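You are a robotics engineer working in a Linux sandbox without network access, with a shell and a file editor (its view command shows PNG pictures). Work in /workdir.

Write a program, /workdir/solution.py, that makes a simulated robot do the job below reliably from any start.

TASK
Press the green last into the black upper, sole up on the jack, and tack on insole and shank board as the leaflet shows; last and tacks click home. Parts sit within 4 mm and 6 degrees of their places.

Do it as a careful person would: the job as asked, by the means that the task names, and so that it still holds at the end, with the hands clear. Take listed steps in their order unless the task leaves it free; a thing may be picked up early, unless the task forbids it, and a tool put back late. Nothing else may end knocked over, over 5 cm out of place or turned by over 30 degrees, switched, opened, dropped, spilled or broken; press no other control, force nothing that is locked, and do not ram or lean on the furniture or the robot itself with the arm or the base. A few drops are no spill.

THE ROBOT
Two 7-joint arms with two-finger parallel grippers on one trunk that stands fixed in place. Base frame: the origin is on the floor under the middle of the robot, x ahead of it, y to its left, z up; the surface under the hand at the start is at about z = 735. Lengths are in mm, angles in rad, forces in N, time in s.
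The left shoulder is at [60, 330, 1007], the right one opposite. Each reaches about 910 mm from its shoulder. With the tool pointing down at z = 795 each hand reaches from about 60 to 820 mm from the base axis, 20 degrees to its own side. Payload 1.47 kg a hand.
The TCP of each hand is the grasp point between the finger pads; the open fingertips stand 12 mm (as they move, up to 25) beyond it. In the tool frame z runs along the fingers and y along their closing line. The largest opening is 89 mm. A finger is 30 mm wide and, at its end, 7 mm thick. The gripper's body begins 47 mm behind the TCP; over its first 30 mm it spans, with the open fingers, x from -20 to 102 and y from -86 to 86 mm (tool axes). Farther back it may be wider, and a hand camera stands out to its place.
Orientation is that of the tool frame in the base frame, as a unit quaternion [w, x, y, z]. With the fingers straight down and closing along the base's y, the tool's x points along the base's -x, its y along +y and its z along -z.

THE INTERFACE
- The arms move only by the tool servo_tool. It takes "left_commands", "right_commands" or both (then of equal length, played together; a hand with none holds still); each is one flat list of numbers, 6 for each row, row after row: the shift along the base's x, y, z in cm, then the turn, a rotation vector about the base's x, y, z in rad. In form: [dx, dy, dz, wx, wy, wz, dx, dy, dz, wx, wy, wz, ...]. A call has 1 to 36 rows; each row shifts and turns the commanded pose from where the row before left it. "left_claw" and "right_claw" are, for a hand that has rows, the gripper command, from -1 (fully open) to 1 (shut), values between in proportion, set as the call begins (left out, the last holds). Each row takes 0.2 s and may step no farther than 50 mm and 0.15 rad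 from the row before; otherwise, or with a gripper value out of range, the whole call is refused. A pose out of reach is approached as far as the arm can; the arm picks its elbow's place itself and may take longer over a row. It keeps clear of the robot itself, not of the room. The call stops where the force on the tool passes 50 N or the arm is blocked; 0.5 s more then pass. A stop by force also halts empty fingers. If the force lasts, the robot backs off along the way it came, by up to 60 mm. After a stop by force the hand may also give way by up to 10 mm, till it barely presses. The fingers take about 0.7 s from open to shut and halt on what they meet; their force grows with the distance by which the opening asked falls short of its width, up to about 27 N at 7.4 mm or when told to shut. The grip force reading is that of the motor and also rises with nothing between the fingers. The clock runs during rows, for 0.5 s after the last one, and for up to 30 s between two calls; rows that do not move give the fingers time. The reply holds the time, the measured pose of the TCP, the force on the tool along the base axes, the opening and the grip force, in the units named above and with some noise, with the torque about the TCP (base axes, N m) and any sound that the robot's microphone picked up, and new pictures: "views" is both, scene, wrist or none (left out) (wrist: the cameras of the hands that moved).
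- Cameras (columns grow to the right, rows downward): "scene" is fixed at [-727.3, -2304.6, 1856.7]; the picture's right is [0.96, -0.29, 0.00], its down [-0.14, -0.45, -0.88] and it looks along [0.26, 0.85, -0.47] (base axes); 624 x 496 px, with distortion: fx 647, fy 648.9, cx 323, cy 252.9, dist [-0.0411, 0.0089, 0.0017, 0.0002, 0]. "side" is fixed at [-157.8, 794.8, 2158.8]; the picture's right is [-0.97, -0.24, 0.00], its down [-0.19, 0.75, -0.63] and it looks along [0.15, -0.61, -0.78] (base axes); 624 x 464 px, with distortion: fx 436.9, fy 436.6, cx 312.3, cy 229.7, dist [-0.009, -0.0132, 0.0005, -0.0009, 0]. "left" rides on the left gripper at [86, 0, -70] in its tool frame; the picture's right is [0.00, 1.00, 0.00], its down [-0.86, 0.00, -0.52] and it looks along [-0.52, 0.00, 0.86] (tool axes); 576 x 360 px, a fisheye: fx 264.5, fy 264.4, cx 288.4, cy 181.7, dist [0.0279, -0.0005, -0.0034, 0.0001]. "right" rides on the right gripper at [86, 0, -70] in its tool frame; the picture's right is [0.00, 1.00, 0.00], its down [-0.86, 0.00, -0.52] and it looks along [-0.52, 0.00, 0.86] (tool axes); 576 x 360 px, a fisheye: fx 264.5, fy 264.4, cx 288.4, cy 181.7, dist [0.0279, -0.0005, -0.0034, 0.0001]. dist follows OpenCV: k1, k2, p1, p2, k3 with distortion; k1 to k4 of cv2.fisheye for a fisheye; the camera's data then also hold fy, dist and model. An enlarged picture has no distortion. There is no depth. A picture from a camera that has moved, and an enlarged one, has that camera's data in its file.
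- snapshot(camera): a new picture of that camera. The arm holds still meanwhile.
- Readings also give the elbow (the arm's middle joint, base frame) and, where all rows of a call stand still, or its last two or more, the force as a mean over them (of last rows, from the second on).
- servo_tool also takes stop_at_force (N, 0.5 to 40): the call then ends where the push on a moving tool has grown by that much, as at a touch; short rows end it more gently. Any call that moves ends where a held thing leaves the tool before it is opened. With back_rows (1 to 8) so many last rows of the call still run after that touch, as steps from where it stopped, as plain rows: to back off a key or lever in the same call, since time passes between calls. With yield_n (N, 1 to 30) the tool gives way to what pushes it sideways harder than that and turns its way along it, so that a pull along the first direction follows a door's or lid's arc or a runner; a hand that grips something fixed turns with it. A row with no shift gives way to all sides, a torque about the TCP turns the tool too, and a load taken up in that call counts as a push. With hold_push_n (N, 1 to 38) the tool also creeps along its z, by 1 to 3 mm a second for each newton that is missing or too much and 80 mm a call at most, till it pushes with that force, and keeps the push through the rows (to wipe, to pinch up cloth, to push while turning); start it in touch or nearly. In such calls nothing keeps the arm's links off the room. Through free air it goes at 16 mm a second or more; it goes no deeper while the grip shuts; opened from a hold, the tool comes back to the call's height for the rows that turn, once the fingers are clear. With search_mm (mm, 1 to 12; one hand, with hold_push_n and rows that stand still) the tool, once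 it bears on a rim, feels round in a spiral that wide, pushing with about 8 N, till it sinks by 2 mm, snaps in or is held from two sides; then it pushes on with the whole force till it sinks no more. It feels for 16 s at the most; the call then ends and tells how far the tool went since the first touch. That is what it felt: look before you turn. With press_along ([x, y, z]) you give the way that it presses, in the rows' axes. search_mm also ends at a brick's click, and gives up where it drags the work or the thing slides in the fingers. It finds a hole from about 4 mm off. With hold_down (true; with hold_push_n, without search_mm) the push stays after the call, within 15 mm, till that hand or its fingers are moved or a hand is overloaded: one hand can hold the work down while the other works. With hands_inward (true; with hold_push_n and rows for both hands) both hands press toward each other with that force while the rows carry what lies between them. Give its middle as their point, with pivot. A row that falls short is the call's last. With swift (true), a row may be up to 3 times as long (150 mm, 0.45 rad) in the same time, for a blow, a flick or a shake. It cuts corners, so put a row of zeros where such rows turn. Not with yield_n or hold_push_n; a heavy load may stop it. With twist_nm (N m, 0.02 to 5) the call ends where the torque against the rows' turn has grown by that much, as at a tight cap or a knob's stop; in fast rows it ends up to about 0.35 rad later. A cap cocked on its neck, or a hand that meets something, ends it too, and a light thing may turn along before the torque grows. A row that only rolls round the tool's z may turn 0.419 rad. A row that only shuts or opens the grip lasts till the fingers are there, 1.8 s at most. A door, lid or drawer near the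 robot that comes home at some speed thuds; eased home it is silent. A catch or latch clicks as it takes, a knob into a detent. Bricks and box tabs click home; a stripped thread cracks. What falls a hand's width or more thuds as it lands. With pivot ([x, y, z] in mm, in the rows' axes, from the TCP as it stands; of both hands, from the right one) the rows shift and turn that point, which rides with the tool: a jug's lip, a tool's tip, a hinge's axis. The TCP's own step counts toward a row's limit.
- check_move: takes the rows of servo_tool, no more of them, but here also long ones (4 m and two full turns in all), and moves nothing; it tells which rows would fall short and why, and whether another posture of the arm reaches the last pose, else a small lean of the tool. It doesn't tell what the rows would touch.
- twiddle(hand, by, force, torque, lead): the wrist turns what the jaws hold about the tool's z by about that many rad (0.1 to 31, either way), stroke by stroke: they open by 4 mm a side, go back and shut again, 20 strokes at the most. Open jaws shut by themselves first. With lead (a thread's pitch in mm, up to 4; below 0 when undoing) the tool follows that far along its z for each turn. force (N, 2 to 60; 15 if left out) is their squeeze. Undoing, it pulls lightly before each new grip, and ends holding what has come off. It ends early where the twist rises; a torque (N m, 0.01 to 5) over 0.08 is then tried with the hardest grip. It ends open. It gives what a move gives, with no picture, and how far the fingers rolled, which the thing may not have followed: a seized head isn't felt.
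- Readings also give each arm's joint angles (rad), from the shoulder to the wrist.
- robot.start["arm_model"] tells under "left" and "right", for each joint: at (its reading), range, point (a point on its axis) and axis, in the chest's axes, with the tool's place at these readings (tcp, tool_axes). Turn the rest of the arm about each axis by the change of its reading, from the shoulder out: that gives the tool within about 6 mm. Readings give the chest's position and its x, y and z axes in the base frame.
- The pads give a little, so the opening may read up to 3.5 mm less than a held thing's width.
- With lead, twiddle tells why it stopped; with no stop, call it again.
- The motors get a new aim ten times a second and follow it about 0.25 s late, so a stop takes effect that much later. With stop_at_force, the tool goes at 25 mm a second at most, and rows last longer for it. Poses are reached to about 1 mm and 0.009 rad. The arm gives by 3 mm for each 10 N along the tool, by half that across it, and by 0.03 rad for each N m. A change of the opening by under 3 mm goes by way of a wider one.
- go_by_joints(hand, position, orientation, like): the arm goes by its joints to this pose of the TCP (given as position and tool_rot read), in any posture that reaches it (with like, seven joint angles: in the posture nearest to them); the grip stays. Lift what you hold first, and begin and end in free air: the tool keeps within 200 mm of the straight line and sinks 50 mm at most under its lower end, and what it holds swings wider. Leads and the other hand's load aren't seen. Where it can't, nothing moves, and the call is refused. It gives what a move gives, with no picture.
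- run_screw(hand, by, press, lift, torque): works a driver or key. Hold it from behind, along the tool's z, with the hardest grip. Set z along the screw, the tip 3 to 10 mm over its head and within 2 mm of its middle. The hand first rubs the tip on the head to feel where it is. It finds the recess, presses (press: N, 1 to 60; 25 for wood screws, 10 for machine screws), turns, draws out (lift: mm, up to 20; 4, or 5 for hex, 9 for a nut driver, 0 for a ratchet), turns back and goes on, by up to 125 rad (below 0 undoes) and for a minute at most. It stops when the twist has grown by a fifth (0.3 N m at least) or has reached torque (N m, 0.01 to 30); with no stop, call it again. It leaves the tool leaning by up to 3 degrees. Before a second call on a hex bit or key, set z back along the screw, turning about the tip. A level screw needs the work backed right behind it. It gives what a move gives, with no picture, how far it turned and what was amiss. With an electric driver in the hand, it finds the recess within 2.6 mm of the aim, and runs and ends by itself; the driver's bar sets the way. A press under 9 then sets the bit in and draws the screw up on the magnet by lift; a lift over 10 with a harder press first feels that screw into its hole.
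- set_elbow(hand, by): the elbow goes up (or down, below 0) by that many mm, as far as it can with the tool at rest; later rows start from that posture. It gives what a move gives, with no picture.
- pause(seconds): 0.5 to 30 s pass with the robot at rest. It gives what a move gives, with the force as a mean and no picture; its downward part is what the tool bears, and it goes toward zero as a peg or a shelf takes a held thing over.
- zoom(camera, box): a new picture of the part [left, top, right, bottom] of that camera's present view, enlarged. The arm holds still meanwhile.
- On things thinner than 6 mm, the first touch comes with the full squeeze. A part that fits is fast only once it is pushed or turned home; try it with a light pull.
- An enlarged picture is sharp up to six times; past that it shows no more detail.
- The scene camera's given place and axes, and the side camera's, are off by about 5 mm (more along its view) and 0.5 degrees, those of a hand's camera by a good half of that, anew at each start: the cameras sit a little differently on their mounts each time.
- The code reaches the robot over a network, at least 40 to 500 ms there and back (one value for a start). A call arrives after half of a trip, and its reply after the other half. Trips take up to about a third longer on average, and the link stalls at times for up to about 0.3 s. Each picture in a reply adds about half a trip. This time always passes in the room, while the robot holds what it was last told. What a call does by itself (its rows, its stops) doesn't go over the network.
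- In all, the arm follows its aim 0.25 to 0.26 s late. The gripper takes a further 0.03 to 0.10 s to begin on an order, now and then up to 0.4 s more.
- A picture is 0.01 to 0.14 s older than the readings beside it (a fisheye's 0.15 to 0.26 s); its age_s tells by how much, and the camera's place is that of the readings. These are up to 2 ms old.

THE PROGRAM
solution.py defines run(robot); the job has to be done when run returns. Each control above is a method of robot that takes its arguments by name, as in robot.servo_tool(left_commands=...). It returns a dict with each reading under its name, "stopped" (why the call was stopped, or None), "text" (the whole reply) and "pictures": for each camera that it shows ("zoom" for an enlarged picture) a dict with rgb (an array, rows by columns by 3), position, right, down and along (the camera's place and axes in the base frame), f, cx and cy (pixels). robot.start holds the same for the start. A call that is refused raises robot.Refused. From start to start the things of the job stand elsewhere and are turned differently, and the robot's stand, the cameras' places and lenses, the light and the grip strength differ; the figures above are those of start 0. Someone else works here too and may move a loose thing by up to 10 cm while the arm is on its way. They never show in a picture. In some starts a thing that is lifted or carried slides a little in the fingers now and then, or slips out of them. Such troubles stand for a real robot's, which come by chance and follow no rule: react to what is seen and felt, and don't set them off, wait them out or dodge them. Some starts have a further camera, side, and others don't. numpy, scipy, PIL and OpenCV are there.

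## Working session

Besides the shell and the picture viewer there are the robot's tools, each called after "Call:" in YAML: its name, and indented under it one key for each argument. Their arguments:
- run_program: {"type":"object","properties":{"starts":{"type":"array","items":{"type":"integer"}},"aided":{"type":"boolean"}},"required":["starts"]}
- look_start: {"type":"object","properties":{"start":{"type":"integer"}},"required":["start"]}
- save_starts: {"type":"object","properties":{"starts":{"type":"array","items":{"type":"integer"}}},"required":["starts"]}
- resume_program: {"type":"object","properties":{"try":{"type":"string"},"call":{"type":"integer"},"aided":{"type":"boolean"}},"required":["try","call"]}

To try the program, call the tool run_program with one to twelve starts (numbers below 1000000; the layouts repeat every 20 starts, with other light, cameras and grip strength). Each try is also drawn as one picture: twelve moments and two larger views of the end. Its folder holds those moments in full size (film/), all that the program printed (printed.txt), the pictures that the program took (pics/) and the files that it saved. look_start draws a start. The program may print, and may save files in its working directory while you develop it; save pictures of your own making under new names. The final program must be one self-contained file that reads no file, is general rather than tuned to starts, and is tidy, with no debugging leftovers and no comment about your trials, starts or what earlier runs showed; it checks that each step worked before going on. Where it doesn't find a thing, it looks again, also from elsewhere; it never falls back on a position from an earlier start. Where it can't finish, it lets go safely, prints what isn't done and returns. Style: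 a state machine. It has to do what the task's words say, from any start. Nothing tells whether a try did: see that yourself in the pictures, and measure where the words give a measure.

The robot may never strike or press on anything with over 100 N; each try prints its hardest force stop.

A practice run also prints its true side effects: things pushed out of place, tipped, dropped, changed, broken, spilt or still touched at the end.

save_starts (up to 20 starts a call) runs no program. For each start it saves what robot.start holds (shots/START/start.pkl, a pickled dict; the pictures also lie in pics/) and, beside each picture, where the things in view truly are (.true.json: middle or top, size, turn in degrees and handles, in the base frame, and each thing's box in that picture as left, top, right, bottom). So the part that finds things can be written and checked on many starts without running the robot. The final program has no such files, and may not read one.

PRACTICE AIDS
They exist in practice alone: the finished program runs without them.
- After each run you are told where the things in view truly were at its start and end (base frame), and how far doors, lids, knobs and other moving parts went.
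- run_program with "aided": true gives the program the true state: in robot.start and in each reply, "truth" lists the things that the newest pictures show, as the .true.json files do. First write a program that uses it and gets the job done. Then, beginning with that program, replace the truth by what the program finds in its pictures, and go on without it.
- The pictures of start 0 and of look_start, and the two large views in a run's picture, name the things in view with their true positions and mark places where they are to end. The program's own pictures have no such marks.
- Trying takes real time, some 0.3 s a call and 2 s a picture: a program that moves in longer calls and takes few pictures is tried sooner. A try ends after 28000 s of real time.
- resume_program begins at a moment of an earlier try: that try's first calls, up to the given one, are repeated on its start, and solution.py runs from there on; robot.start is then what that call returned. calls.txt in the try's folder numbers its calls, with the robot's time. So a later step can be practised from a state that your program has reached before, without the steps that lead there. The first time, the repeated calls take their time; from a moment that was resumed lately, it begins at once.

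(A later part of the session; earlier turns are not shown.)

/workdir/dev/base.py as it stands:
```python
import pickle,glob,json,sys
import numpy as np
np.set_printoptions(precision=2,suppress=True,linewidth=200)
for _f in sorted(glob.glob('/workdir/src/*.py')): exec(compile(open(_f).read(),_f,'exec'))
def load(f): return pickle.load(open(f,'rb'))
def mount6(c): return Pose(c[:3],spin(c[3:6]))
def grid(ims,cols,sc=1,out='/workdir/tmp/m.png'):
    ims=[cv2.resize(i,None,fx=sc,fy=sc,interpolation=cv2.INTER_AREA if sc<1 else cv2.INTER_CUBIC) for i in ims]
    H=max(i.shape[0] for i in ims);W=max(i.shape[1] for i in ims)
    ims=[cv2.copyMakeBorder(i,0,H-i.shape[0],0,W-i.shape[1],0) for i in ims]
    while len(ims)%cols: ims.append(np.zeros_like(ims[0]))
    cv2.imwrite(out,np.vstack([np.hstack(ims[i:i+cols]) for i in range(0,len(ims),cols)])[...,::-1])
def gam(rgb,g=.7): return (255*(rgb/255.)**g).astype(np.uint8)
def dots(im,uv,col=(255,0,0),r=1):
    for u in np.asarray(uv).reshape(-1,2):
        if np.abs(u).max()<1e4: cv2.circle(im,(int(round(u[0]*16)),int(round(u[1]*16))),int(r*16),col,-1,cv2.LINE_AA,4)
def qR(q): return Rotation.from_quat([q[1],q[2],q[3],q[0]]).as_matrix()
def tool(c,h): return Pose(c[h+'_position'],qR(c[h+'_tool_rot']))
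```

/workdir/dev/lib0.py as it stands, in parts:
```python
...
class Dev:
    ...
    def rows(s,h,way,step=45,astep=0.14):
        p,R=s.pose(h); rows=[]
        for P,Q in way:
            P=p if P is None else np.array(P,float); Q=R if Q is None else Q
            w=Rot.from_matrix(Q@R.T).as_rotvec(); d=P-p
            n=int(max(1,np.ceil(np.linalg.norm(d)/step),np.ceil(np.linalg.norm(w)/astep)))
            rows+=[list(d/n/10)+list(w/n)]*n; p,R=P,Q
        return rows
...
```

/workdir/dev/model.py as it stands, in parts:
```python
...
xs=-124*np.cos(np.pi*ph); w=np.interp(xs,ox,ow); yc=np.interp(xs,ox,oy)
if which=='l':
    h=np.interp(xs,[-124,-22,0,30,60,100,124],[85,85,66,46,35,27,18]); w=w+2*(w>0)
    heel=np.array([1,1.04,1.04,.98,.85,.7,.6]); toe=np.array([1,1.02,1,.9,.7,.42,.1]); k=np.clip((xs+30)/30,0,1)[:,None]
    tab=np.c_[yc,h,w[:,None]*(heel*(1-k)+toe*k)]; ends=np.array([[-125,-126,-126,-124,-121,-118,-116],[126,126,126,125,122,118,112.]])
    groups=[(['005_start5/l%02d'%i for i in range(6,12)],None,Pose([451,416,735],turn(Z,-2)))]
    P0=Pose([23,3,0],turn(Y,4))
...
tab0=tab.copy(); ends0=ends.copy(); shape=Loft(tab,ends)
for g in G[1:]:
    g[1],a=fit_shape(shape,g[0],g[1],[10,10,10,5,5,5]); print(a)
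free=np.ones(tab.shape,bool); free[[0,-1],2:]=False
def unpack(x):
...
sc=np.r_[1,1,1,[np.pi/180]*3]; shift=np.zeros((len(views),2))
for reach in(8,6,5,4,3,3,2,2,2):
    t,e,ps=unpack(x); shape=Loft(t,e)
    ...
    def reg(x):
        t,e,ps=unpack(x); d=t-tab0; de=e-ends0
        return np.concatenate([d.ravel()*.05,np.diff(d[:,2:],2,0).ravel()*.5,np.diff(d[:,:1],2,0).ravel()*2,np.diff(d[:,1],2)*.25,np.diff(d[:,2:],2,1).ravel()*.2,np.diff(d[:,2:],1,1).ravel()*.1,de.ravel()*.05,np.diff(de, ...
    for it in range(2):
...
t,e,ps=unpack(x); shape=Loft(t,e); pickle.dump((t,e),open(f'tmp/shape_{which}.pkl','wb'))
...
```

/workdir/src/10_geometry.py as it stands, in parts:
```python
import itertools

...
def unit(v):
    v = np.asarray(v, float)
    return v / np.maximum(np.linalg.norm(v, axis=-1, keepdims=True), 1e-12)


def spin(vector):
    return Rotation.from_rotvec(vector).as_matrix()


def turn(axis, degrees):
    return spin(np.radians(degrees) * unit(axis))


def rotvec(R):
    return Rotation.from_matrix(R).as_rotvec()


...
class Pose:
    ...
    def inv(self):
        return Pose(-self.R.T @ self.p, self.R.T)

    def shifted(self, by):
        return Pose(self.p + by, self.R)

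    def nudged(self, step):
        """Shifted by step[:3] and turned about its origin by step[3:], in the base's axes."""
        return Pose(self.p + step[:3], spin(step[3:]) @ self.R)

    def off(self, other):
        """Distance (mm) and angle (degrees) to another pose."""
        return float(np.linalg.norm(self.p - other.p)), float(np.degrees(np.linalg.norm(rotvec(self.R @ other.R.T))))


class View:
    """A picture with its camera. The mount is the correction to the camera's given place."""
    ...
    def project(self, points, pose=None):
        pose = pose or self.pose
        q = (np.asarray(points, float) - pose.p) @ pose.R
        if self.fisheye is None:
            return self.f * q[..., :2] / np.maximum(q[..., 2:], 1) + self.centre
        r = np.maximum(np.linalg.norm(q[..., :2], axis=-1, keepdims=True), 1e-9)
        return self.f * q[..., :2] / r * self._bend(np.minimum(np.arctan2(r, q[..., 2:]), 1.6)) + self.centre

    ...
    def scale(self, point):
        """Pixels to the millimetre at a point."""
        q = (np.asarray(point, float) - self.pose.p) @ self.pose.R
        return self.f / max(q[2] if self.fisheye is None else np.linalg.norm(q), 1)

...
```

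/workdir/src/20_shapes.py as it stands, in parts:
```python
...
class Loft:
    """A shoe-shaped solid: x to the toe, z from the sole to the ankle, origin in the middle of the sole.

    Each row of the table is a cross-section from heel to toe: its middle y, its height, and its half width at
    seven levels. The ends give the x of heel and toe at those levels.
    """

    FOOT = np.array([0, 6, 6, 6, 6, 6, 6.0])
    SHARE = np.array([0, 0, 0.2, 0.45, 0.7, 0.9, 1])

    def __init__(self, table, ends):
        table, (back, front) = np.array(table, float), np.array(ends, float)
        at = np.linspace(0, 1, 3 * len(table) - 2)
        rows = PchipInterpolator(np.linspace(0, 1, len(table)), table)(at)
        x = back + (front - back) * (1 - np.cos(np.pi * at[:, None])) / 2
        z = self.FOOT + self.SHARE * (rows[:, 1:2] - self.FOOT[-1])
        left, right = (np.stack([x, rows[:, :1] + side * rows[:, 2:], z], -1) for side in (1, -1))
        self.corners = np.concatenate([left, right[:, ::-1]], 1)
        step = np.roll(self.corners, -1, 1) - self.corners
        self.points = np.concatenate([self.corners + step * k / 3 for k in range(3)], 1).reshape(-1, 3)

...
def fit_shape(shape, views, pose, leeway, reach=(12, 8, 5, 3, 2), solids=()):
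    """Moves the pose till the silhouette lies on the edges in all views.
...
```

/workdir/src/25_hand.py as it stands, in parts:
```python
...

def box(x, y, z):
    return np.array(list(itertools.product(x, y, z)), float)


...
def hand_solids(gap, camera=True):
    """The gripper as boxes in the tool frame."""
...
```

View /workdir/tmp/m_l.png

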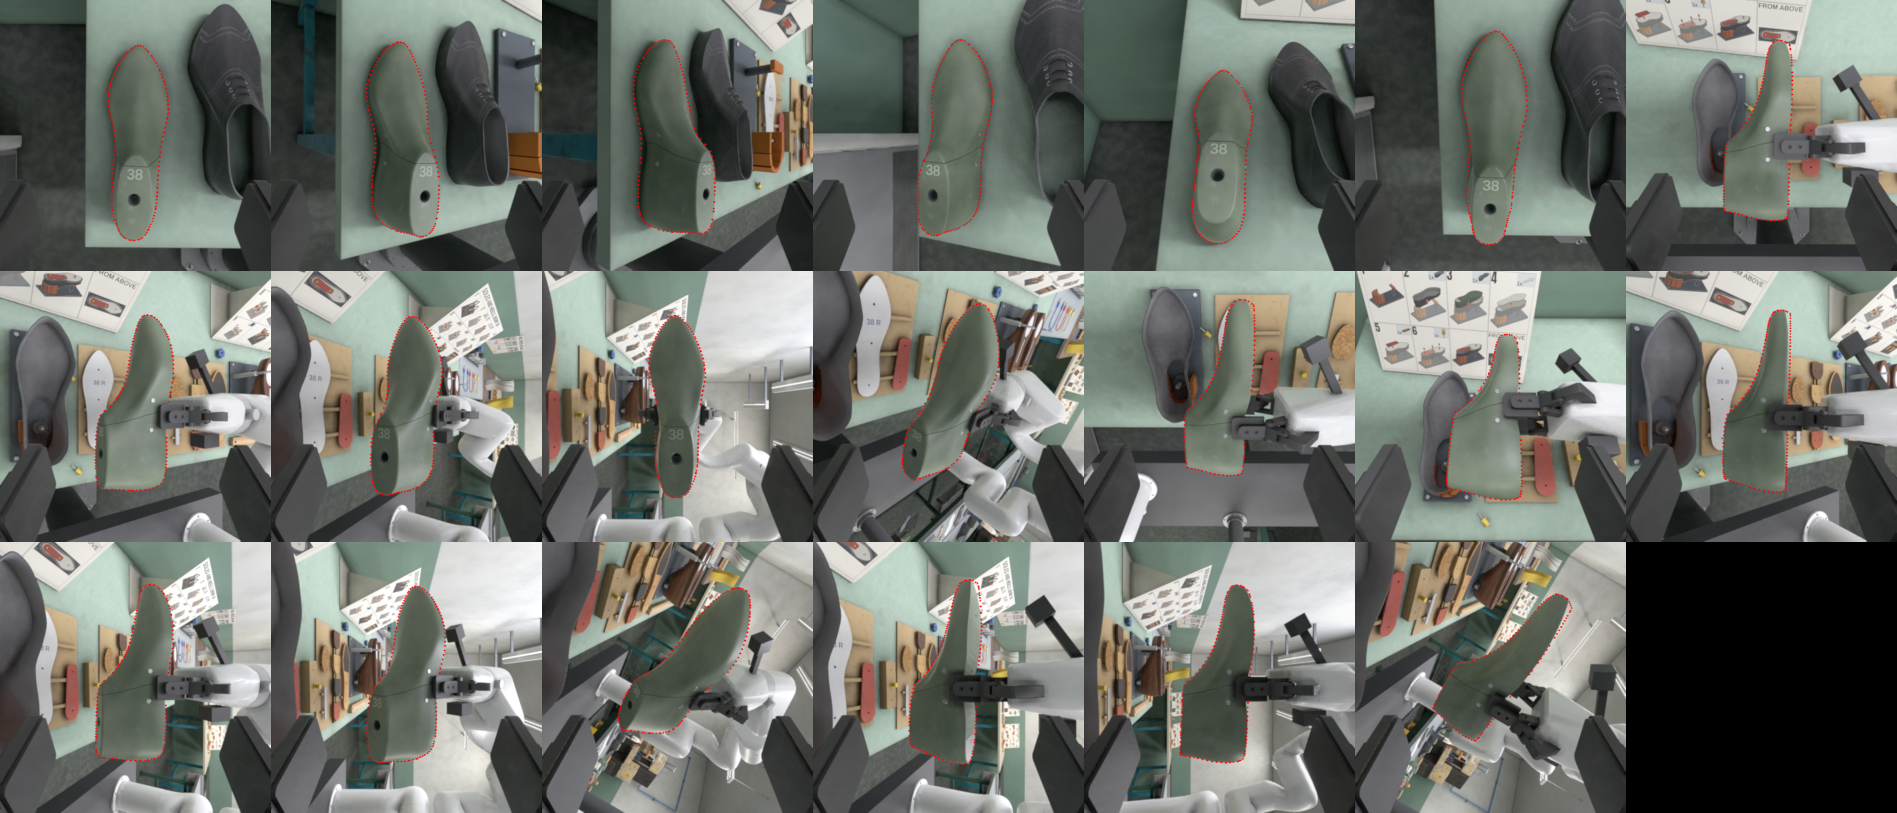

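View /workdir/tmp/m_u.png

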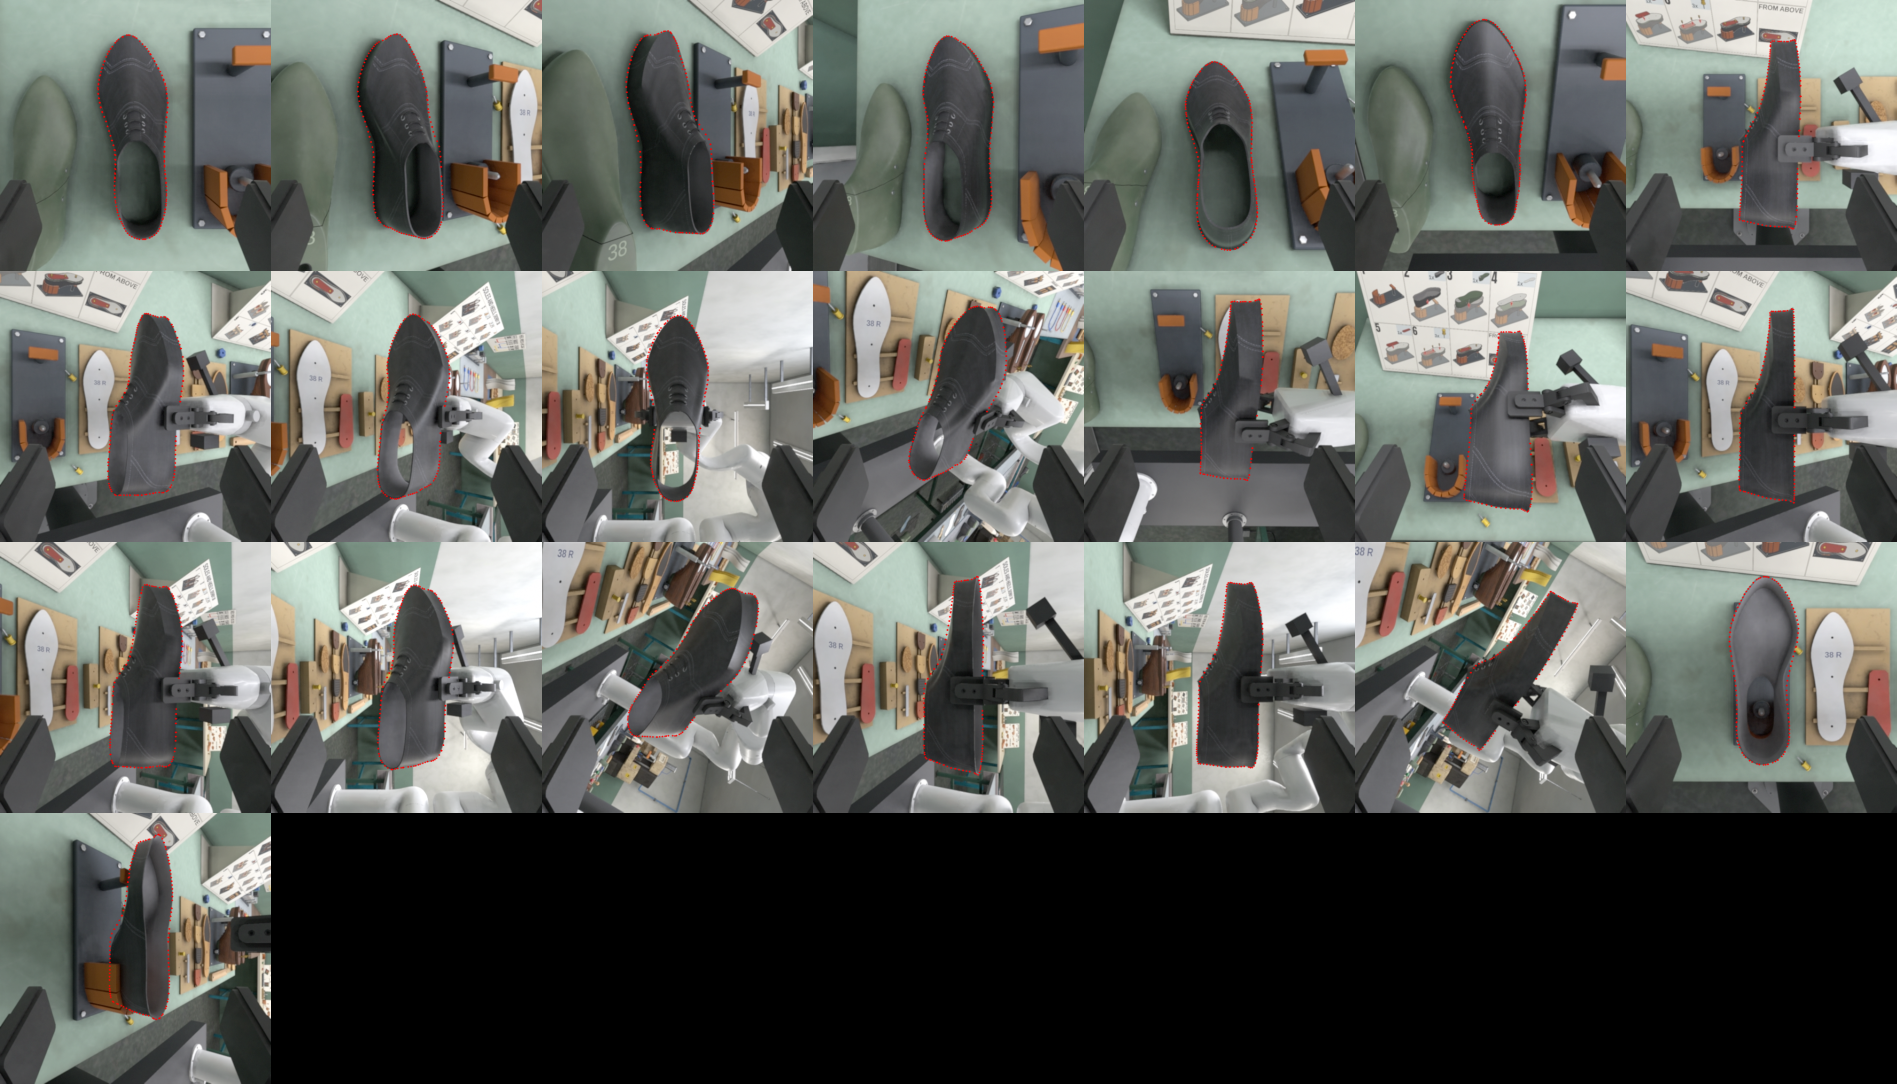

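```bash
cd /workdir; cat > tmp/t.py <<'E'
exec(open('/workdir/dev/base.py').read())
corr=np.load('tmp/corr5.npy'); M=mount6(corr[6:])
sh=Loft(*load('tmp/shape_l.pkl')); ims=[]
for n,p,r in(('ml00',[21.3,3.9,.1],1.1),('ml08',[19.8,4.8,-.1],1.1),('ml13',[19.4,5.6,.1],2.5),('ml14',[19.4,5.6,.1],2.5)):
    c=load('runs/008_start5/%s.pkl'%n); v=View(c,M); P=tool(c,'right')@Pose(p,turn(Y,r))
    im=cv2.resize(gam(c['rgb']),None,fx=2,fy=2,interpolation=cv2.INTER_CUBIC)
    dots(im,v.project(P@sh.corners[:,[0,13]])*2+.5,(255,0,0),1.2);dots(im,v.project(P@sh.corners[:,[6,7]])*2+.5,(0,0,255),1.2); ims.append(im[100:1000,380:820])
grid(ims,4)
E
python3 tmp/t.py
```

```text
(no output)
```

View /workdir/tmp/m.png

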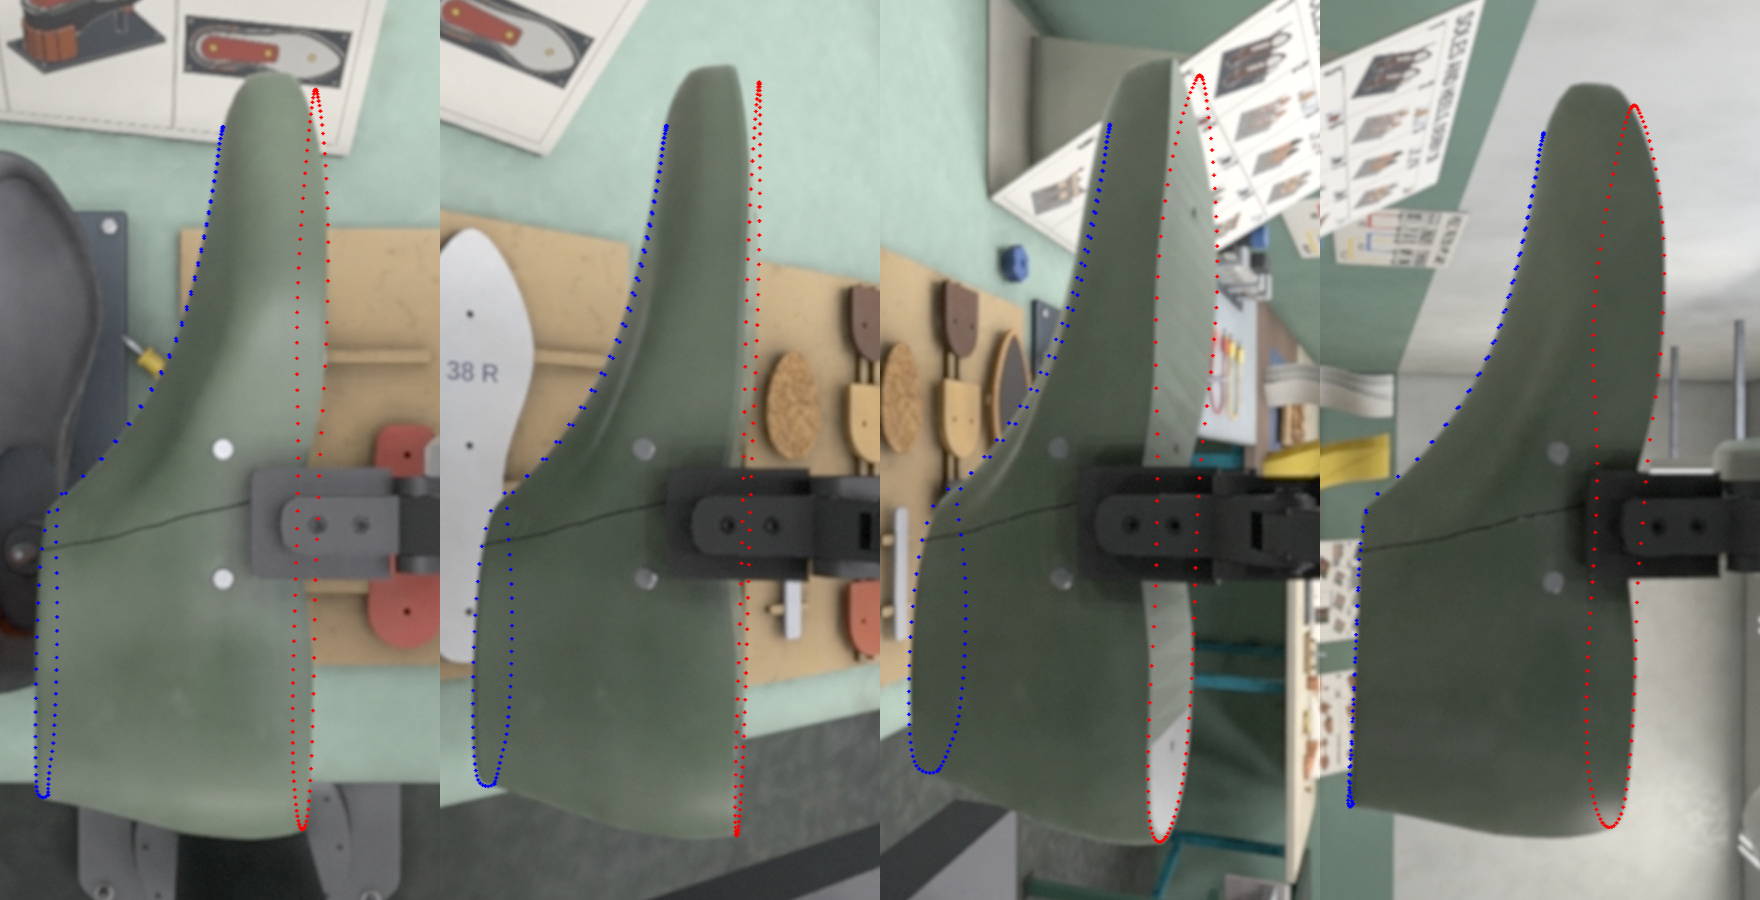

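```bash
cd /workdir; cp tmp/shape_l.pkl tmp/shape_l0.pkl; python3 - <<'E'
s=open('dev/model.py').read()
s=s.replace("G=[]\n","""if which=='l':
    tab,ends=load('tmp/shape_l0.pkl'); tab[:,1]-=np.clip(xs+20,0,200)*.04; tab[:,8]=np.maximum(tab[:,8],1)*(w>0)
    for k,(p,r) in enumerate((([21.5,3.9,1.6],2.8),([20,4.8,1.4],2.8),([19.6,5.6,1.6],4.1))): groups[k+1]=(groups[k+1][0],'right',Pose(p,turn(Y,r)))
G=[]
""").replace("for g in G[1:]:","for g in G[1:]*(which=='u'):").replace("for reach in(8,6,5,4,3,3,2,2,2)","for reach in(5,4,4,3,3,2,2,2)").replace("d.ravel()*.05,","d.ravel()*.05,np.minimum(t[:,8]-1,0)*3,")
open('dev/model.py','w').write(s)
E
python3 dev/model.py l | tail -32
```

```text
3 0.28 0.92
2 0.27 0.92
2 0.26 0.92
2 0.26 0.92
[[-120.9   -0.4   82.8    0.     0.     0.     0.     0.     0.     0. ]
 [-119.4   -0.5   84.     8.2    8.7    8.6    8.3    7.1    6.5    6.2]
 [-115.    -0.5   84.5   16.1   16.4   16.7   16.6   14.6   12.9   12.1]
 [-107.7   -0.4   84.3   22.1   22.8   23.9   22.3   19.8   17.6   16.4]
 [ -97.8   -0.5   84.2   25.4   27.    27.8   25.    21.8   19.9   18.5]
 [ -85.5   -0.4   84.3   27.6   29.9   30.6   27.7   23.7   21.4   19.7]
 [ -71.2   -0.6   84.3   28.1   30.9   30.8   27.8   23.8   20.9   20. ]
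 [ -55.    -0.4   84.3   27.5   30.9   31.2   28.1   23.2   19.5   19.4]
 [ -37.6   -0.4   84.5   26.5   29.5   31.7   28.8   22.4   17.4   16.3]
 [ -19.2   -1.7   83.    27.4   29.    31.2   29.6   21.8   12.9    8.8]
 [  -0.3   -2.5   68.3   28.4   32.3   32.9   31.9   24.5    8.4    1. ]
 [  18.6   -2.4   56.    33.6   37.2   36.9   36.2   28.1   10.1    1. ]
 [  36.9   -1.1   46.8   38.7   40.9   40.6   40.4   27.6   11.4    1. ]
 [  54.4    0.3   41.2   40.3   42.1   40.9   39.5   27.    12.2    1. ]
 [  70.6    1.4   37.7   37.8   38.9   37.5   35.5   26.8   12.5    1.1]
 [  84.9    1.6   35.    32.    33.4   32.2   30.2   24.9   11.9    1.4]
 [  97.2    2.    33.2   25.    26.7   26.    24.4   20.3   10.5    1.8]
 [ 107.1    2.2   31.9   17.5   19.7   19.1   17.7   15.1    8.6    2.2]
 [ 114.4    2.1   31.1   10.2   12.    11.4   11.2    9.9    6.6    2.1]
 [ 118.8    1.7   30.6    4.8    6.     5.6    5.5    5.2    3.9    1.6]
 [ 120.3    1.2   30.5    0.     0.     0.     0.     0.     0.     0. ]]
[[-120.9 -122.9 -124.1 -121.8 -117.4 -114.2 -113. ]
 [ 120.3  124.9  126.9  126.8  124.5  115.9  107.7]]
0.75846075775353
[451. 416. 735.] [-0. -0. -2.]
[21.3  3.8  0.1] [0.  1.1 0.1]
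[19.8  4.7 -0.1] [ 0.3  1.1 -0.3]
[19.4  5.6  0.1] [ 0.1  2.5 -0.2]
```

```bash
cd /workdir; python3 - <<'E'
s=open('src/20_shapes.py').read()
s=s.replace("z = self.FOOT + self.SHARE * (rows[:, 1:2] - self.FOOT[-1])","sole, top, middle, half = rows[:, 1:2], rows[:, 2:3], rows[:, :1], rows[:, 3:]\n        z = sole + self.FOOT + self.SHARE * (top - sole - self.FOOT[-1])").replace("rows[:, :1] + side * rows[:, 2:]","middle + side * half").replace("its middle y, its height, and its half width at\n    seven levels.","its middle y, the z of its sole and top, and its half\n    width at seven levels.")
open('src/20_shapes.py','w').write(s)
s=open('dev/model.py').read()
s=s.replace("G=[]\n","tab=np.insert(tab,1,0,1)\nG=[]\n").replace("free[[0,-1],2:]","free[[0,-1],3:]").replace("t[:,8]-1","t[:,9]-1").replace("d[:,2:]","d[:,3:]").replace("np.diff(d[:,1],2)*.25","np.diff(d[:,2],2)*.25,np.diff(d[:,1],2)*3")
open('dev/model.py','w').write(s)
E
(OMP_NUM_THREADS=1 python3 dev/model.py l > tmp/l.txt 2>&1 &  OMP_NUM_THREADS=1 python3 dev/model.py u > tmp/u.txt 2>&1; wait); tail -30 tmp/l.txt | cut -c1-45;  tail -31 tmp/u.txt | cut -c1-45
```

```text
2 0.23 0.94
2 0.23 0.94
[[-121.1   -0.6    1.2   83.8    0.     0.   
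 [-119.6   -0.5    1.1   84.5    8.2    8.9  
 [-115.    -0.4    0.9   85.2   16.    16.6  
 [-107.6   -0.3    0.8   85.    22.2   22.9  
 [ -97.4   -0.4    0.8   85.2   25.5   27.   
 [ -84.8   -0.3    0.8   85.2   27.7   30.1  
 [ -70.    -0.4    1.1   85.2   28.5   31.   
 [ -53.4   -0.3    1.7   85.2   28.5   31.2  
 [ -35.5   -0.4    2.1   85.4   27.2   29.8  
 [ -16.6   -1.8    2.3   84.6   28.5   29.4  
 [   2.8   -2.6    2.1   69.9   31.1   32.   
 [  22.2   -2.4    1.6   57.5   36.    36.5  
 [  41.1   -1.     1.2   48.3   39.7   40.6  
 [  59.1    0.4    1.2   42.8   40.6   41.7  
 [  75.6    1.5    1.6   39.2   37.2   38.3  
 [  90.4    1.7    2.7   36.5   31.3   32.3  
 [ 103.     2.1    4.2   34.8   24.8   25.8  
 [ 113.2    2.2    6.    33.5   17.9   19.   
 [ 120.6    2.     7.7   32.7   11.    11.6  
 [ 125.2    1.5    9.3   32.2    5.3    5.7  
 [ 126.7    0.9   11.    32.1    0.     0.   
[[-121.1 -122.6 -123.9 -121.7 -117.3 -114.2 -
 [ 126.7  126.8  126.3  125.1  120.   112.3  
0.5091239952534516
[451. 416. 735.] [-0. -0. -2.]
[21.   4.  -0.9] [0.  1.2 0.2]
[19.8  4.8 -0.9] [ 0.2  1.2 -0. ]
[19.5  5.  -1. ] [-0.2  2.6 -0.2]
2 0.26 0.91
2 0.26 0.91
[[-130.9   -0.8    0.1   71.1    0.     0.   
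 [-129.3   -0.5    0.2   73.4    9.3    8.6  
 [-124.5   -0.3    0.2   73.    19.6   19.   
 [-116.5   -0.3    0.3   72.5   27.7   26.5  
 [-105.7   -0.4    0.3   71.9   33.2   31.4  
 [ -92.3   -0.8    0.4   71.2   36.5   35.1  
 [ -76.6   -1.2    0.5   70.3   37.1   35.9  
 [ -59.    -1.8    0.7   69.7   36.    35.2  
 [ -39.9   -2.9    0.7   69.7   35.    33.8  
 [ -19.8   -4.1    0.9   70.2   35.2   34.1  
 [   0.8   -3.6    1.    63.3   38.7   37.1  
 [  21.4   -2.1    1.2   53.1   43.2   41.8  
 [  41.5   -0.2    1.3   45.4   47.7   46.1  
 [  60.6    1.3    1.6   41.1   48.1   46.6  
 [  78.2    2.3    1.7   37.6   43.7   43.3  
 [  93.9    3.1    1.8   35.5   37.2   37.5  
 [ 107.4    3.3    1.9   33.8   30.5   31.   
 [ 118.2    3.2    1.9   33.1   22.8   23.5  
 [ 126.1    3.     1.8   32.6   15.6   15.4  
 [ 130.9    2.5    1.7   32.9    7.2    6.1  
 [ 132.5    2.     1.7   30.9    0.     0.   
[[-130.9 -128.1 -127.8 -126.6 -123.2 -120.5 -
 [ 132.5  130.3  129.8  129.8  129.5  129.9  
0.6277272352297542
[498. 289. 735.] [-0. -0.  4.]
[17.1  3.9 -6.6] [ 3.4  0.3 -2.2]
[16.9  4.1 -7.5] [ 3.2  0.1 -2.1]
[16.4  4.4 -7.3] [ 3.1  0.  -2.6]
[508.3 152.1 859. ] [-177.4   -0.6   -0.7]
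```

```bash
cd /workdir; cat > dev/mkshapes.py <<'E'
import pickle,numpy as np
o=''
for nm,k in(('UPPER','u'),('LAST','l')):
    t,e=pickle.load(open(f'/workdir/tmp/shape_{k}.pkl','rb')); t=np.round(t,1)+0.0; e=np.round(e,1)
    o+=f'{nm} = Loft([\n'
    rows=['['+', '.join('%g'%v for v in r)+'],' for r in t]
    for i in range(0,len(rows),2): o+='    '+' '.join(rows[i:i+2])+'\n'
    o+='], [['+', '.join('%g'%v for v in e[0])+'], ['+', '.join('%g'%v for v in e[1])+']])\n\n'
open('/workdir/src/22_tables.py','w').write('\n'+o)
E
python3 dev/mkshapes.py; awk '{print length}' src/22_tables.py | sort -n | tail -1
cat > src/30_arm.py <<'E'

def surface_points(solids, spacing=9.0):
    """Points along all lines between the corners of each solid."""
    points = []
    for corners in solids:
        for a, b in itertools.combinations(corners, 2):
            points.append(np.linspace(a, b, int(np.linalg.norm(b - a) / spacing) + 2))
    points = np.concatenate(points)
    return points[np.unique(np.round(points / 3), axis=0, return_index=True)[1]]


@functools.lru_cache(maxsize=None)
def hand_points(gap):
    return surface_points(hand_solids(gap))


# ---------------------------------------------------------------- the arms


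class Trouble(Exception):
    """A step did not go as it should; the state machine decides what to do about it."""


class Block:
    """A box in the room. Its back may lean: the front face then slopes away by so much per mm of height."""

    def __init__(self, pose, x, y, z, lean=0.0):
        self.inv, self.lean = pose.inv, lean
        self.low, self.high = np.array([x, y, z], float).T

    def distance(self, points):
        q = self.inv @ points
        out = np.maximum(self.low - q, q - self.high)
        if self.lean:
            slope = (self.low[0] + self.lean * (q[:, 2] - self.low[2]) - q[:, 0]) / np.hypot(1, self.lean)
            out[:, 0] = np.maximum(out[:, 0], slope)
        return np.linalg.norm(np.maximum(out, 0), axis=1) + np.minimum(out.max(1), 0)


class Arm:
    REST = np.array([0, 0, 0, 1.5, 0, 1.2, 0])

    def __init__(self, cell, name):
        self.cell, self.name = cell, name
        start = cell.robot.start
        model = start["arm_model"][name]
        chest = Pose(start["chest position"], np.transpose(start["chest axes"]))
        self.zero, (self.low, self.high) = np.array(model["at"]), np.transpose(model["range"])
        self.pivots, self.axes = chest @ model["point"], unit(np.array(model["axis"]) @ chest.R.T)
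        self.tool = chest @ Pose(model["tcp"], Rotation.from_matrix(np.transpose(model["tool_axes"])).as_matrix())
        self.cross = np.array([np.cross(np.eye(3), a) for a in self.axes])
        self.mount = Pose()
        self.load = None

    def reading(self, key):
        return np.array(self.cell.reply[f"{self.name}_{key}"], float)

    @property
    def pose(self):
        return Pose(self.reading("position"), Rotation.from_quat(np.roll(self.reading("tool_rot"), -1)).as_matrix())

    @property
    def joints(self):
        return self.reading("joint angles")

    @property
    def gap(self):
        return float(self.reading("finger_gap"))

    @property
    def other(self):
        return self.cell.left if self is self.cell.right else self.cell.right

    # -- kinematics

    def forward(self, joints):
        by = (joints - self.zero)[:, None, None]
        turns = np.eye(3) + np.sin(by) * self.cross + (1 - np.cos(by)) * self.cross @ self.cross
        R, t, pivots, axes = np.eye(3), np.zeros(3), np.zeros((7, 3)), np.zeros((7, 3))
        for i in range(7):
            pivots[i], axes[i] = R @ self.pivots[i] + t, R @ self.axes[i]
            R = R @ turns[i]
            t = pivots[i] - R @ self.pivots[i]
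        return Pose(R @ self.tool.p + t, R @ self.tool.R), pivots, axes

    def inverse(self, goal, joints, settle=0):
        """Joint angles for a pose, found from the given ones; for some steps they are drawn toward a tidy posture."""
        for step in range(settle + 20):
            pose, pivots, axes = self.forward(joints)
            miss = np.r_[(goal.p - pose.p) / 300, rotvec(goal.R @ pose.R.T)]
            if step >= settle and np.abs(miss).max() < 2e-3:
                return joints
            J = np.vstack([np.cross(axes, pose.p - pivots).T / 300, axes.T])
            inverse = J.T @ np.linalg.inv(J @ J.T + 1e-3 * np.eye(6))
            move = inverse @ miss
            if step < settle:
                pull = (self.REST - joints) * [0.3, 0.1, 0.5, 0, 0.15, 0.1, 0.1]
                move += pull - inverse @ J @ pull
            joints = np.clip(joints + move * min(1, 0.5 / np.abs(move).max()), self.low + 0.05, self.high - 0.05)
        return None

    def ease(self, joints):
        """How far (rad) a posture is from the joints' stops, a straight arm and a straight wrist."""
        _, pivots, axes = self.forward(joints)
        return min((joints - self.low).min(), (self.high - joints).min(), joints[3] - 0.3, joints[5] - 0.15)

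    def posture(self, goal):
        """An easy posture for the pose, elbow up, or None."""
        out = goal.p - 200 * goal.R[:, 2] - self.pivots[0]
        sign = self.axes[0][2]
        swing = np.arctan2(out[1], out[0])
        level = turn(Z, -np.degrees(swing)) @ goal.R
        for roll in (0.0, 1.0):
            seed = self.REST + [sign * swing, 0, 0, 0.5, roll * sign * np.sign(level[1, 2]) * 1.4, 0, 0]
            tool = self.forward(seed)[0]
            about = rotvec(goal.R @ tool.R.T) @ self.forward(seed)[2][6]
            seed[6] = np.clip(about, -2.8, 2.8)
            joints = self.inverse(goal, seed, settle=14)
            if joints is not None and self.ease(joints) > 0.12:
                return joints
        return None

    def follow(self, poses, joints):
        """The postures along a line of poses, or None where the arm cannot follow it with ease."""
        path = []
        for pose in poses:
            joints = self.inverse(pose, joints)
            if joints is None or self.ease(joints) < 0.04:
                return None
            path.append(joints)
        return path

    # -- clearance

    def links(self, joints):
        """Balls (middles, radii) that stand for the arm from the shoulder to the gripper's body."""
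        pose, pivots, axes = self.forward(joints)
        spine = [pivots[1], pivots[3], pivots[4] - 0 * axes[4], pivots[6], pose.p - 125 * pose.R[:, 2]]
        middles = np.concatenate([np.linspace(a, b, n) for a, b, n in zip(spine, spine[1:], (5, 8, 3, 2))])
        return middles, np.r_[np.full(5, 70), np.linspace(70, 55, 8), np.full(3, 52), 48, 45]

    def clearance(self, joints, gap=None, partner=True):
        """The least distance from the arm, the hand and its load to the room and the other arm."""
        pose = self.forward(joints)[0]
        points = hand_points(int(self.gap if gap is None else gap))[::3]
        points = pose @ (points if self.load is None else np.vstack([points, self.load]))
        middles, radii = self.links(joints)
        everything, size = np.vstack([points, middles]), np.r_[np.zeros(len(points)), radii]
        least = (self.cell.distance(everything) - size).min()
        if partner:
            theirs, their_size = self.other.balls()
            apart = np.linalg.norm(everything[::2, None] - theirs, axis=-1) - their_size - size[::2, None]
            least = min(least, apart.min())
        return float(least)

    def balls(self):
        middles, radii = self.links(self.joints)
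        points = hand_points(int(self.gap))[::12]
        points = self.pose @ (points if self.load is None else np.vstack([points, self.load[::3]]))
        return np.vstack([middles, points]), np.r_[radii, np.full(len(points), 8.0)]

    # -- motion

    def line(self, goal, start=None, step=40.0, swing=0.13):
        start = start or self.pose
        shift, about = goal.p - start.p, rotvec(goal.R @ start.R.T)
        count = int(np.ceil(max(np.linalg.norm(shift) / step, np.linalg.norm(about) / swing, 1)))
        shares = np.arange(1, count + 1) / count
        if count > 3:
            shares = np.cumsum(np.r_[0.3, 0.7, np.ones(count - 2), 0.7, 0.3]) / count
        return [start.nudged(s * np.r_[shift, about]) for s in shares]

    def play(self, poses, **options):
        """Sends the poses as rows. Returns why the arm was stopped, or None."""
        rows = [np.r_[(b.p - a.p) / 10, rotvec(b.R @ a.R.T)] for a, b in zip([self.pose] + poses, poses)]
        for i in range(0, len(rows), 36):
            reply = self.cell.call("servo_tool", **{f"{self.name}_commands": np.ravel(rows[i:i + 36]).tolist()}, **options)
            if reply["stopped"]:
                return reply["stopped"]
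        return None

    def glide(self, goal, step=40.0, swing=0.13):
        """A straight move through free air."""
        stopped = self.play(self.line(goal, step=step, swing=swing))
        if stopped or self.pose.off(goal)[0] > 8:
            raise Trouble(f"the {self.name} arm did not get where it should ({stopped})")

    def feel(self, goal, force, step=5.0):
        """A slow straight move that ends at a touch. Returns whether it did."""
        return self.play(self.line(goal, step=step), stop_at_force=force) is not None

    def trim(self, goal):
        """Takes out the millimetre by which a move falls short."""
        for _ in range(3):
            far, turned = self.pose.off(goal)
            if far < 0.3 and turned < 0.3:
                break
            self.play(self.line(goal, step=10))

    def claw(self, gap, rows=1):
        """Opens or shuts the fingers to this gap; 0 is the full squeeze."""
        order = float(np.clip(1 - 2 * gap / OPEN, -1, 1))
        self.cell.call("servo_tool", **{f"{self.name}_commands": [0.0] * 6 * rows, f"{self.name}_claw": order})

    def weigh(self):
        self.cell.call("pause", seconds=0.8)
        return self.reading("wrist_force")

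    def route(self, goal, joints, margin):
        """Postures from here to the goal whose straight connections keep clear: direct, or by way of raised ones."""
        here = self.joints
        least = min(margin, self.clearance(here) - 1, self.clearance(joints) - 1)

        def free(a, b):
            count = int(np.abs(b - a).max() / 0.09) + 2
            floor = min(self.forward(a)[0].p[2], self.forward(b)[0].p[2]) - 45
            return all(self.forward(q)[0].p[2] > floor and self.clearance(q) > least for q in np.linspace(a, b, count))

        if free(here, joints):
            return [joints]
        home = self.posture(self.home)
        ups = [[self.inverse(p.shifted([-back, 0, rise]), q) for rise, back in ((60, 0), (130, 30), (200, 80))]
               for p, q in ((self.pose, here), (goal, joints))]
        outs = [here] + [q for q in ups[0] if q is not None and free(here, q)]
        ins = [joints] + [q for q in ups[1] if q is not None and free(q, joints)]
        for via in ([], [home]):
            for a, b in itertools.product(outs, ins):
                chain = [a] + via + [b]
                if all(free(p, q) for p, q in zip(chain, chain[1:])):
                    return [q for q in chain if q is not here and q is not joints] + [joints]
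        return None

    def travel(self, goal, joints=None, margin=20.0):
        """A long move, by the joints, that keeps clear of the room and the other arm."""
        joints = self.posture(goal) if joints is None else joints
        route = None if joints is None else self.route(goal, joints, margin)
        if route is None:
            raise Trouble(f"the {self.name} arm has no way to {np.round(goal.p)}")
        for q in route:
            pose = goal if q is joints else self.forward(q)[0]
            try:
                reply = self.cell.call("go_by_joints", hand=self.name, position=pose.p.tolist(), like=q.tolist(),
                                       orientation=np.roll(Rotation.from_matrix(pose.R).as_quat(), 1).tolist())
                stopped = reply["stopped"]
            except self.cell.robot.Refused:
                count = int(np.abs(q - self.joints).max() / 0.04) + 2
                stopped = self.play([self.forward(k)[0] for k in np.linspace(self.joints, q, count)[1:-1]] + [pose])
            if stopped or self.pose.off(pose)[0] > 10:
                raise Trouble(f"the {self.name} arm was stopped on its way ({stopped})")

    @property
    def home(self):
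        return Pose([360, 1.15 * self.pivots[0][1], 1060], DOWNWARD)

    def park(self):
        if self.pose.off(self.home)[0] > 20:
            self.travel(self.home)

    # -- the hand's camera

    def picture(self, target=None, radius=None):
        """The camera's whole picture, or an enlargement of a ball round the target."""
        hands = [arm.pose @ solid for arm in (self, self.other) for solid in hand_solids(arm.gap)[2:10]]
        if target is None:
            picture = self.cell.call("snapshot", camera=self.name)["pictures"][self.name]
        else:
            lens = self.cell.robot.start["pictures"][self.name]
            whole = View(lens)
            whole.pose = self.pose @ CAMERA @ self.mount
            half = int(np.clip(radius * whole.scale(target), 24, 175))
            size = np.array(whole.rgb.shape[1::-1])
            u, v = (int(c) for c in np.clip(whole.project(target), half, size - half))
            picture = self.cell.call("zoom", camera=self.name, box=[u - half, v - half, u + half, v + half])["pictures"]["zoom"]
        return View(picture, self.mount, hands)

    def viewpoint(self, target, distance, tilt, azimuth, rolls=(0, 45, -45, 90, -90, 135, -135, 180), margin=25.0):
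        """A pose and posture from which the camera sees the target: so far off, tilted from above toward the azimuth."""
        toward = turn(Z, azimuth) @ X
        for roll in rolls:
            R = turn(np.cross(Z, toward), tilt) @ turn(Z, roll) @ DOWNWARD @ turn(Y, CAMERA_TILT)
            pose = Pose(target - R @ (CAMERA.p + distance * CAMERA.R[:, 2]), R)
            joints = self.posture(pose)
            if joints is not None and self.clearance(joints) > margin:
                return pose, joints
        return None

    def look(self, target, radius, distance, directions, **options):
        """Goes to the first direction (tilt, azimuth) that can be taken up, and enlarges the target from there."""
        for tilt, azimuth in directions:
            found = self.viewpoint(target, distance, tilt, azimuth, **options)
            if found and self.route(*found, 20.0):
                self.travel(*found)
                return self.picture(target, radius)
        raise Trouble(f"the {self.name} camera cannot get a view of {np.round(target)}")

E
python3 - <<'E'
s=open('/workdir/src/25_hand.py').read()
s=s.replace("def box(","""OPEN = 89.0
DOWNWARD = np.diag([1.0, -1.0, -1.0])  # fingers down, closing along y, the camera on the far side
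CAMERA_TILT = 31.15
CAMERA = Pose([86, 0, -69], turn(Y, -CAMERA_TILT) @ turn(Z, 90))


def box(""",1).replace("gripper\n\n\nOPEN","gripper\n\nOPEN")
open('/workdir/src/25_hand.py','w').write(s)
s=open('/workdir/src/10_geometry.py').read()
open('/workdir/src/10_geometry.py','w').write(s.replace("import itertools","import functools\nimport itertools"))
E
cat > src/35_cell.py <<'E'

class Cell:
    """The robot, its latest readings, and what is known of the room."""

    def __init__(self, robot):
        self.robot, self.reply, self.clicks = robot, dict(robot.start), 0
        self.left, self.right = Arm(self, "left"), Arm(self, "right")
        self.bench = 735.0
        self.blocks = {}

    def call(self, control, **arguments):
        reply = getattr(self.robot, control)(**arguments)
        self.reply.update(reply)
        self.clicks += "click" in reply["text"].lower()
        return reply

    def distance(self, points, without=()):
        least = points[:, 2] - self.bench
        for name, blocks in self.blocks.items():
            for block in () if name in without else blocks:
                least = np.minimum(least, block.distance(points))
        return least

E
cat > dev/dbg.py <<'E'

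# ---- development only
import pickle as _pk
np.set_printoptions(precision=2,suppress=True,linewidth=200)
_n=[0]; _truth={}
_call=Cell.call
def _logged(self,control,**a):
    r=_call(self,control,**a); _n[0]+=1
    if r.get('truth') is not None and r.get('pictures'):
        seen={}
        for t in r['truth']: seen.setdefault(t['name'],[]).append(t)
        _truth.update(seen)
    snd=[l for l in r['text'].split('\n') if any(w in l.lower() for w in('sound','click','thud','heard','felt'))]
    if r['stopped'] or snd: print('   [%d t%.0f %s]'%(_n[0],r['time_s'],control),(r['stopped'] or '')[:110],snd)
    return r
Cell.call=_logged
_pic=Arm.picture
def _saved(self,*a,**k):
    v=_pic(self,*a,**k); v.n=_n[0]; v.arm=self.name
    v.tools={h.name:(h.pose.p,h.pose.R,h.gap) for h in(self,self.other)}; v.truth=dict(_truth)
    d=dict(v.__dict__); d['given']=(v.given.p,v.given.R); d['pose']=(v.pose.p,v.pose.R); d['rgb']=cv2.imencode('.png',v.rgb)[1]
    _pk.dump(d,open('v%04d.pkl'%_n[0],'wb')); return v
Arm.picture=_saved
def show(a,tag=''):
    print(tag,a.name,a.pose.p,'F',a.reading('wrist_force'),'T',a.reading('torque'),'gap',a.gap,a.reading('grasp_force'))
def tr(*names):
    for n in names:
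        for t in _truth.get(n,[]): print('   truth',n,t['centre'],t['yaw'],t['tilt'],t['foot_top_z'])
def ps(P): return '%s r%s'%(P.p.round(1),np.degrees(rotvec(P.R)).round(1))
def psu(P): return '%s r%s'%(P.p.round(1),np.degrees(rotvec(P.R@DOWNWARD)).round(1))
E
cat >> dev/base.py <<'E'
def lv(run,n):
    f=glob.glob('/workdir/runs/%03d_*/v%04d.pkl'%(run,n))[0] if isinstance(run,int) else run
    d=load(f); v=View.__new__(View); v.__dict__.update(d); v.rgb=cv2.imdecode(d['rgb'],1); v.given=Pose(*d['given']); v.pose=Pose(*d['pose']); return v
def lvs(run): return [lv(f,0) for f in sorted(glob.glob('/workdir/runs/%03d_*/v[0-9][0-9][0-9][0-9].pkl'%run))]
def lab(im,t): im=np.ascontiguousarray(im); cv2.putText(im,str(t),(4,22),0,.8,(255,255,0),2); return im
def ps(P): return '%s r%s'%(P.p.round(1),np.degrees(rotvec(P.R)).round(1))
def psu(P): return '%s r%s'%(P.p.round(1),np.degrees(rotvec(P.R@DOWNWARD)).round(1))
E
cat > dev/vs.py <<'E'
# vs.py run cols scale [n ...|a-b]
exec(open('/workdir/dev/base.py').read())
V=lvs(int(sys.argv[1])); sel=[]
for a in sys.argv[4:]:
    a=[int(x) for x in a.split('-')]; sel+=range(a[0],a[-1]+1)
if sel: V=[v for v in V if v.n in sel]
grid([lab(gam(v.rgb,.8),'%d %s'%(v.n,v.arm[0])) for v in V],int(sys.argv[2]),float(sys.argv[3]))
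E
cat > dev/e6.py <<'E'
def run(robot):
    c=Cell(robot); L,R=c.left,c.right
    k=[2.12,1.43,3.44,-0.21,0.23,-0.2,-2.11,-0.25,8.04,-0.24,0.17,-0.33]
    R.mount=Pose(k[:3],spin(np.radians(k[3:6]))); L.mount=Pose(k[6:9],spin(np.radians(k[9:])))
    goal=Pose([507,154.5,859],DOWNWARD)
    c.blocks['jack']=[Block(goal,(-135,135),(-55,55),(0,130))]
    held=Pose([19.5,5,-1],turn(Y,3))
    R.glide(goal.shifted([0,0,110])@held.inv,step=25)
    P=R.pose@held
    vs=[L.look(P@[0,0,30],150,300,[d]) for d in((80,90),(50,90))]
    P,a=fit_shape(LAST,vs,P,[10,10,10,5,5,5]); held=R.pose.inv@P; print(ps(held),a); tr('tack-holed last'); print(P@[0,0,42.5],psu(P))
    R.glide(goal.shifted([0,0,50])@held.inv,step=15); L.picture(goal.p,150); tr('tack-holed last','moulded upper')
    R.weigh(); show(R)
    print(R.feel(goal@held.inv,3)); show(R); L.picture(goal.p,150); tr('tack-holed last','moulded upper')
    R.claw(OPEN); show(R); L.picture(goal.p,150); tr('tack-holed last','moulded upper')
    R.glide(R.pose.shifted([0,0,60])); R.claw(0); show(R)
    R.glide(Pose(goal.p+[-40,0,50],DOWNWARD))
    for f in(3,5,5,5,5,5):
        print(R.feel(Pose(goal.p+[-40,0,5],DOWNWARD),f,step=2)); show(R);L.picture(goal.p,150); tr('tack-holed last','moulded upper')
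    print(c.reply['text'])
    R.glide(R.pose.shifted([0,0,100])); R.park()
    for d in((0,0),(30,90),(30,180)): L.look(goal.p,140,260,[d])
    tr('tack-holed last','moulded upper')
E
cat src/*.py dev/dbg.py dev/e6.py > solution.py; tail -1 runs/008_start5/calls.txt
```

```text
123
137 230.4 s snapshot
```

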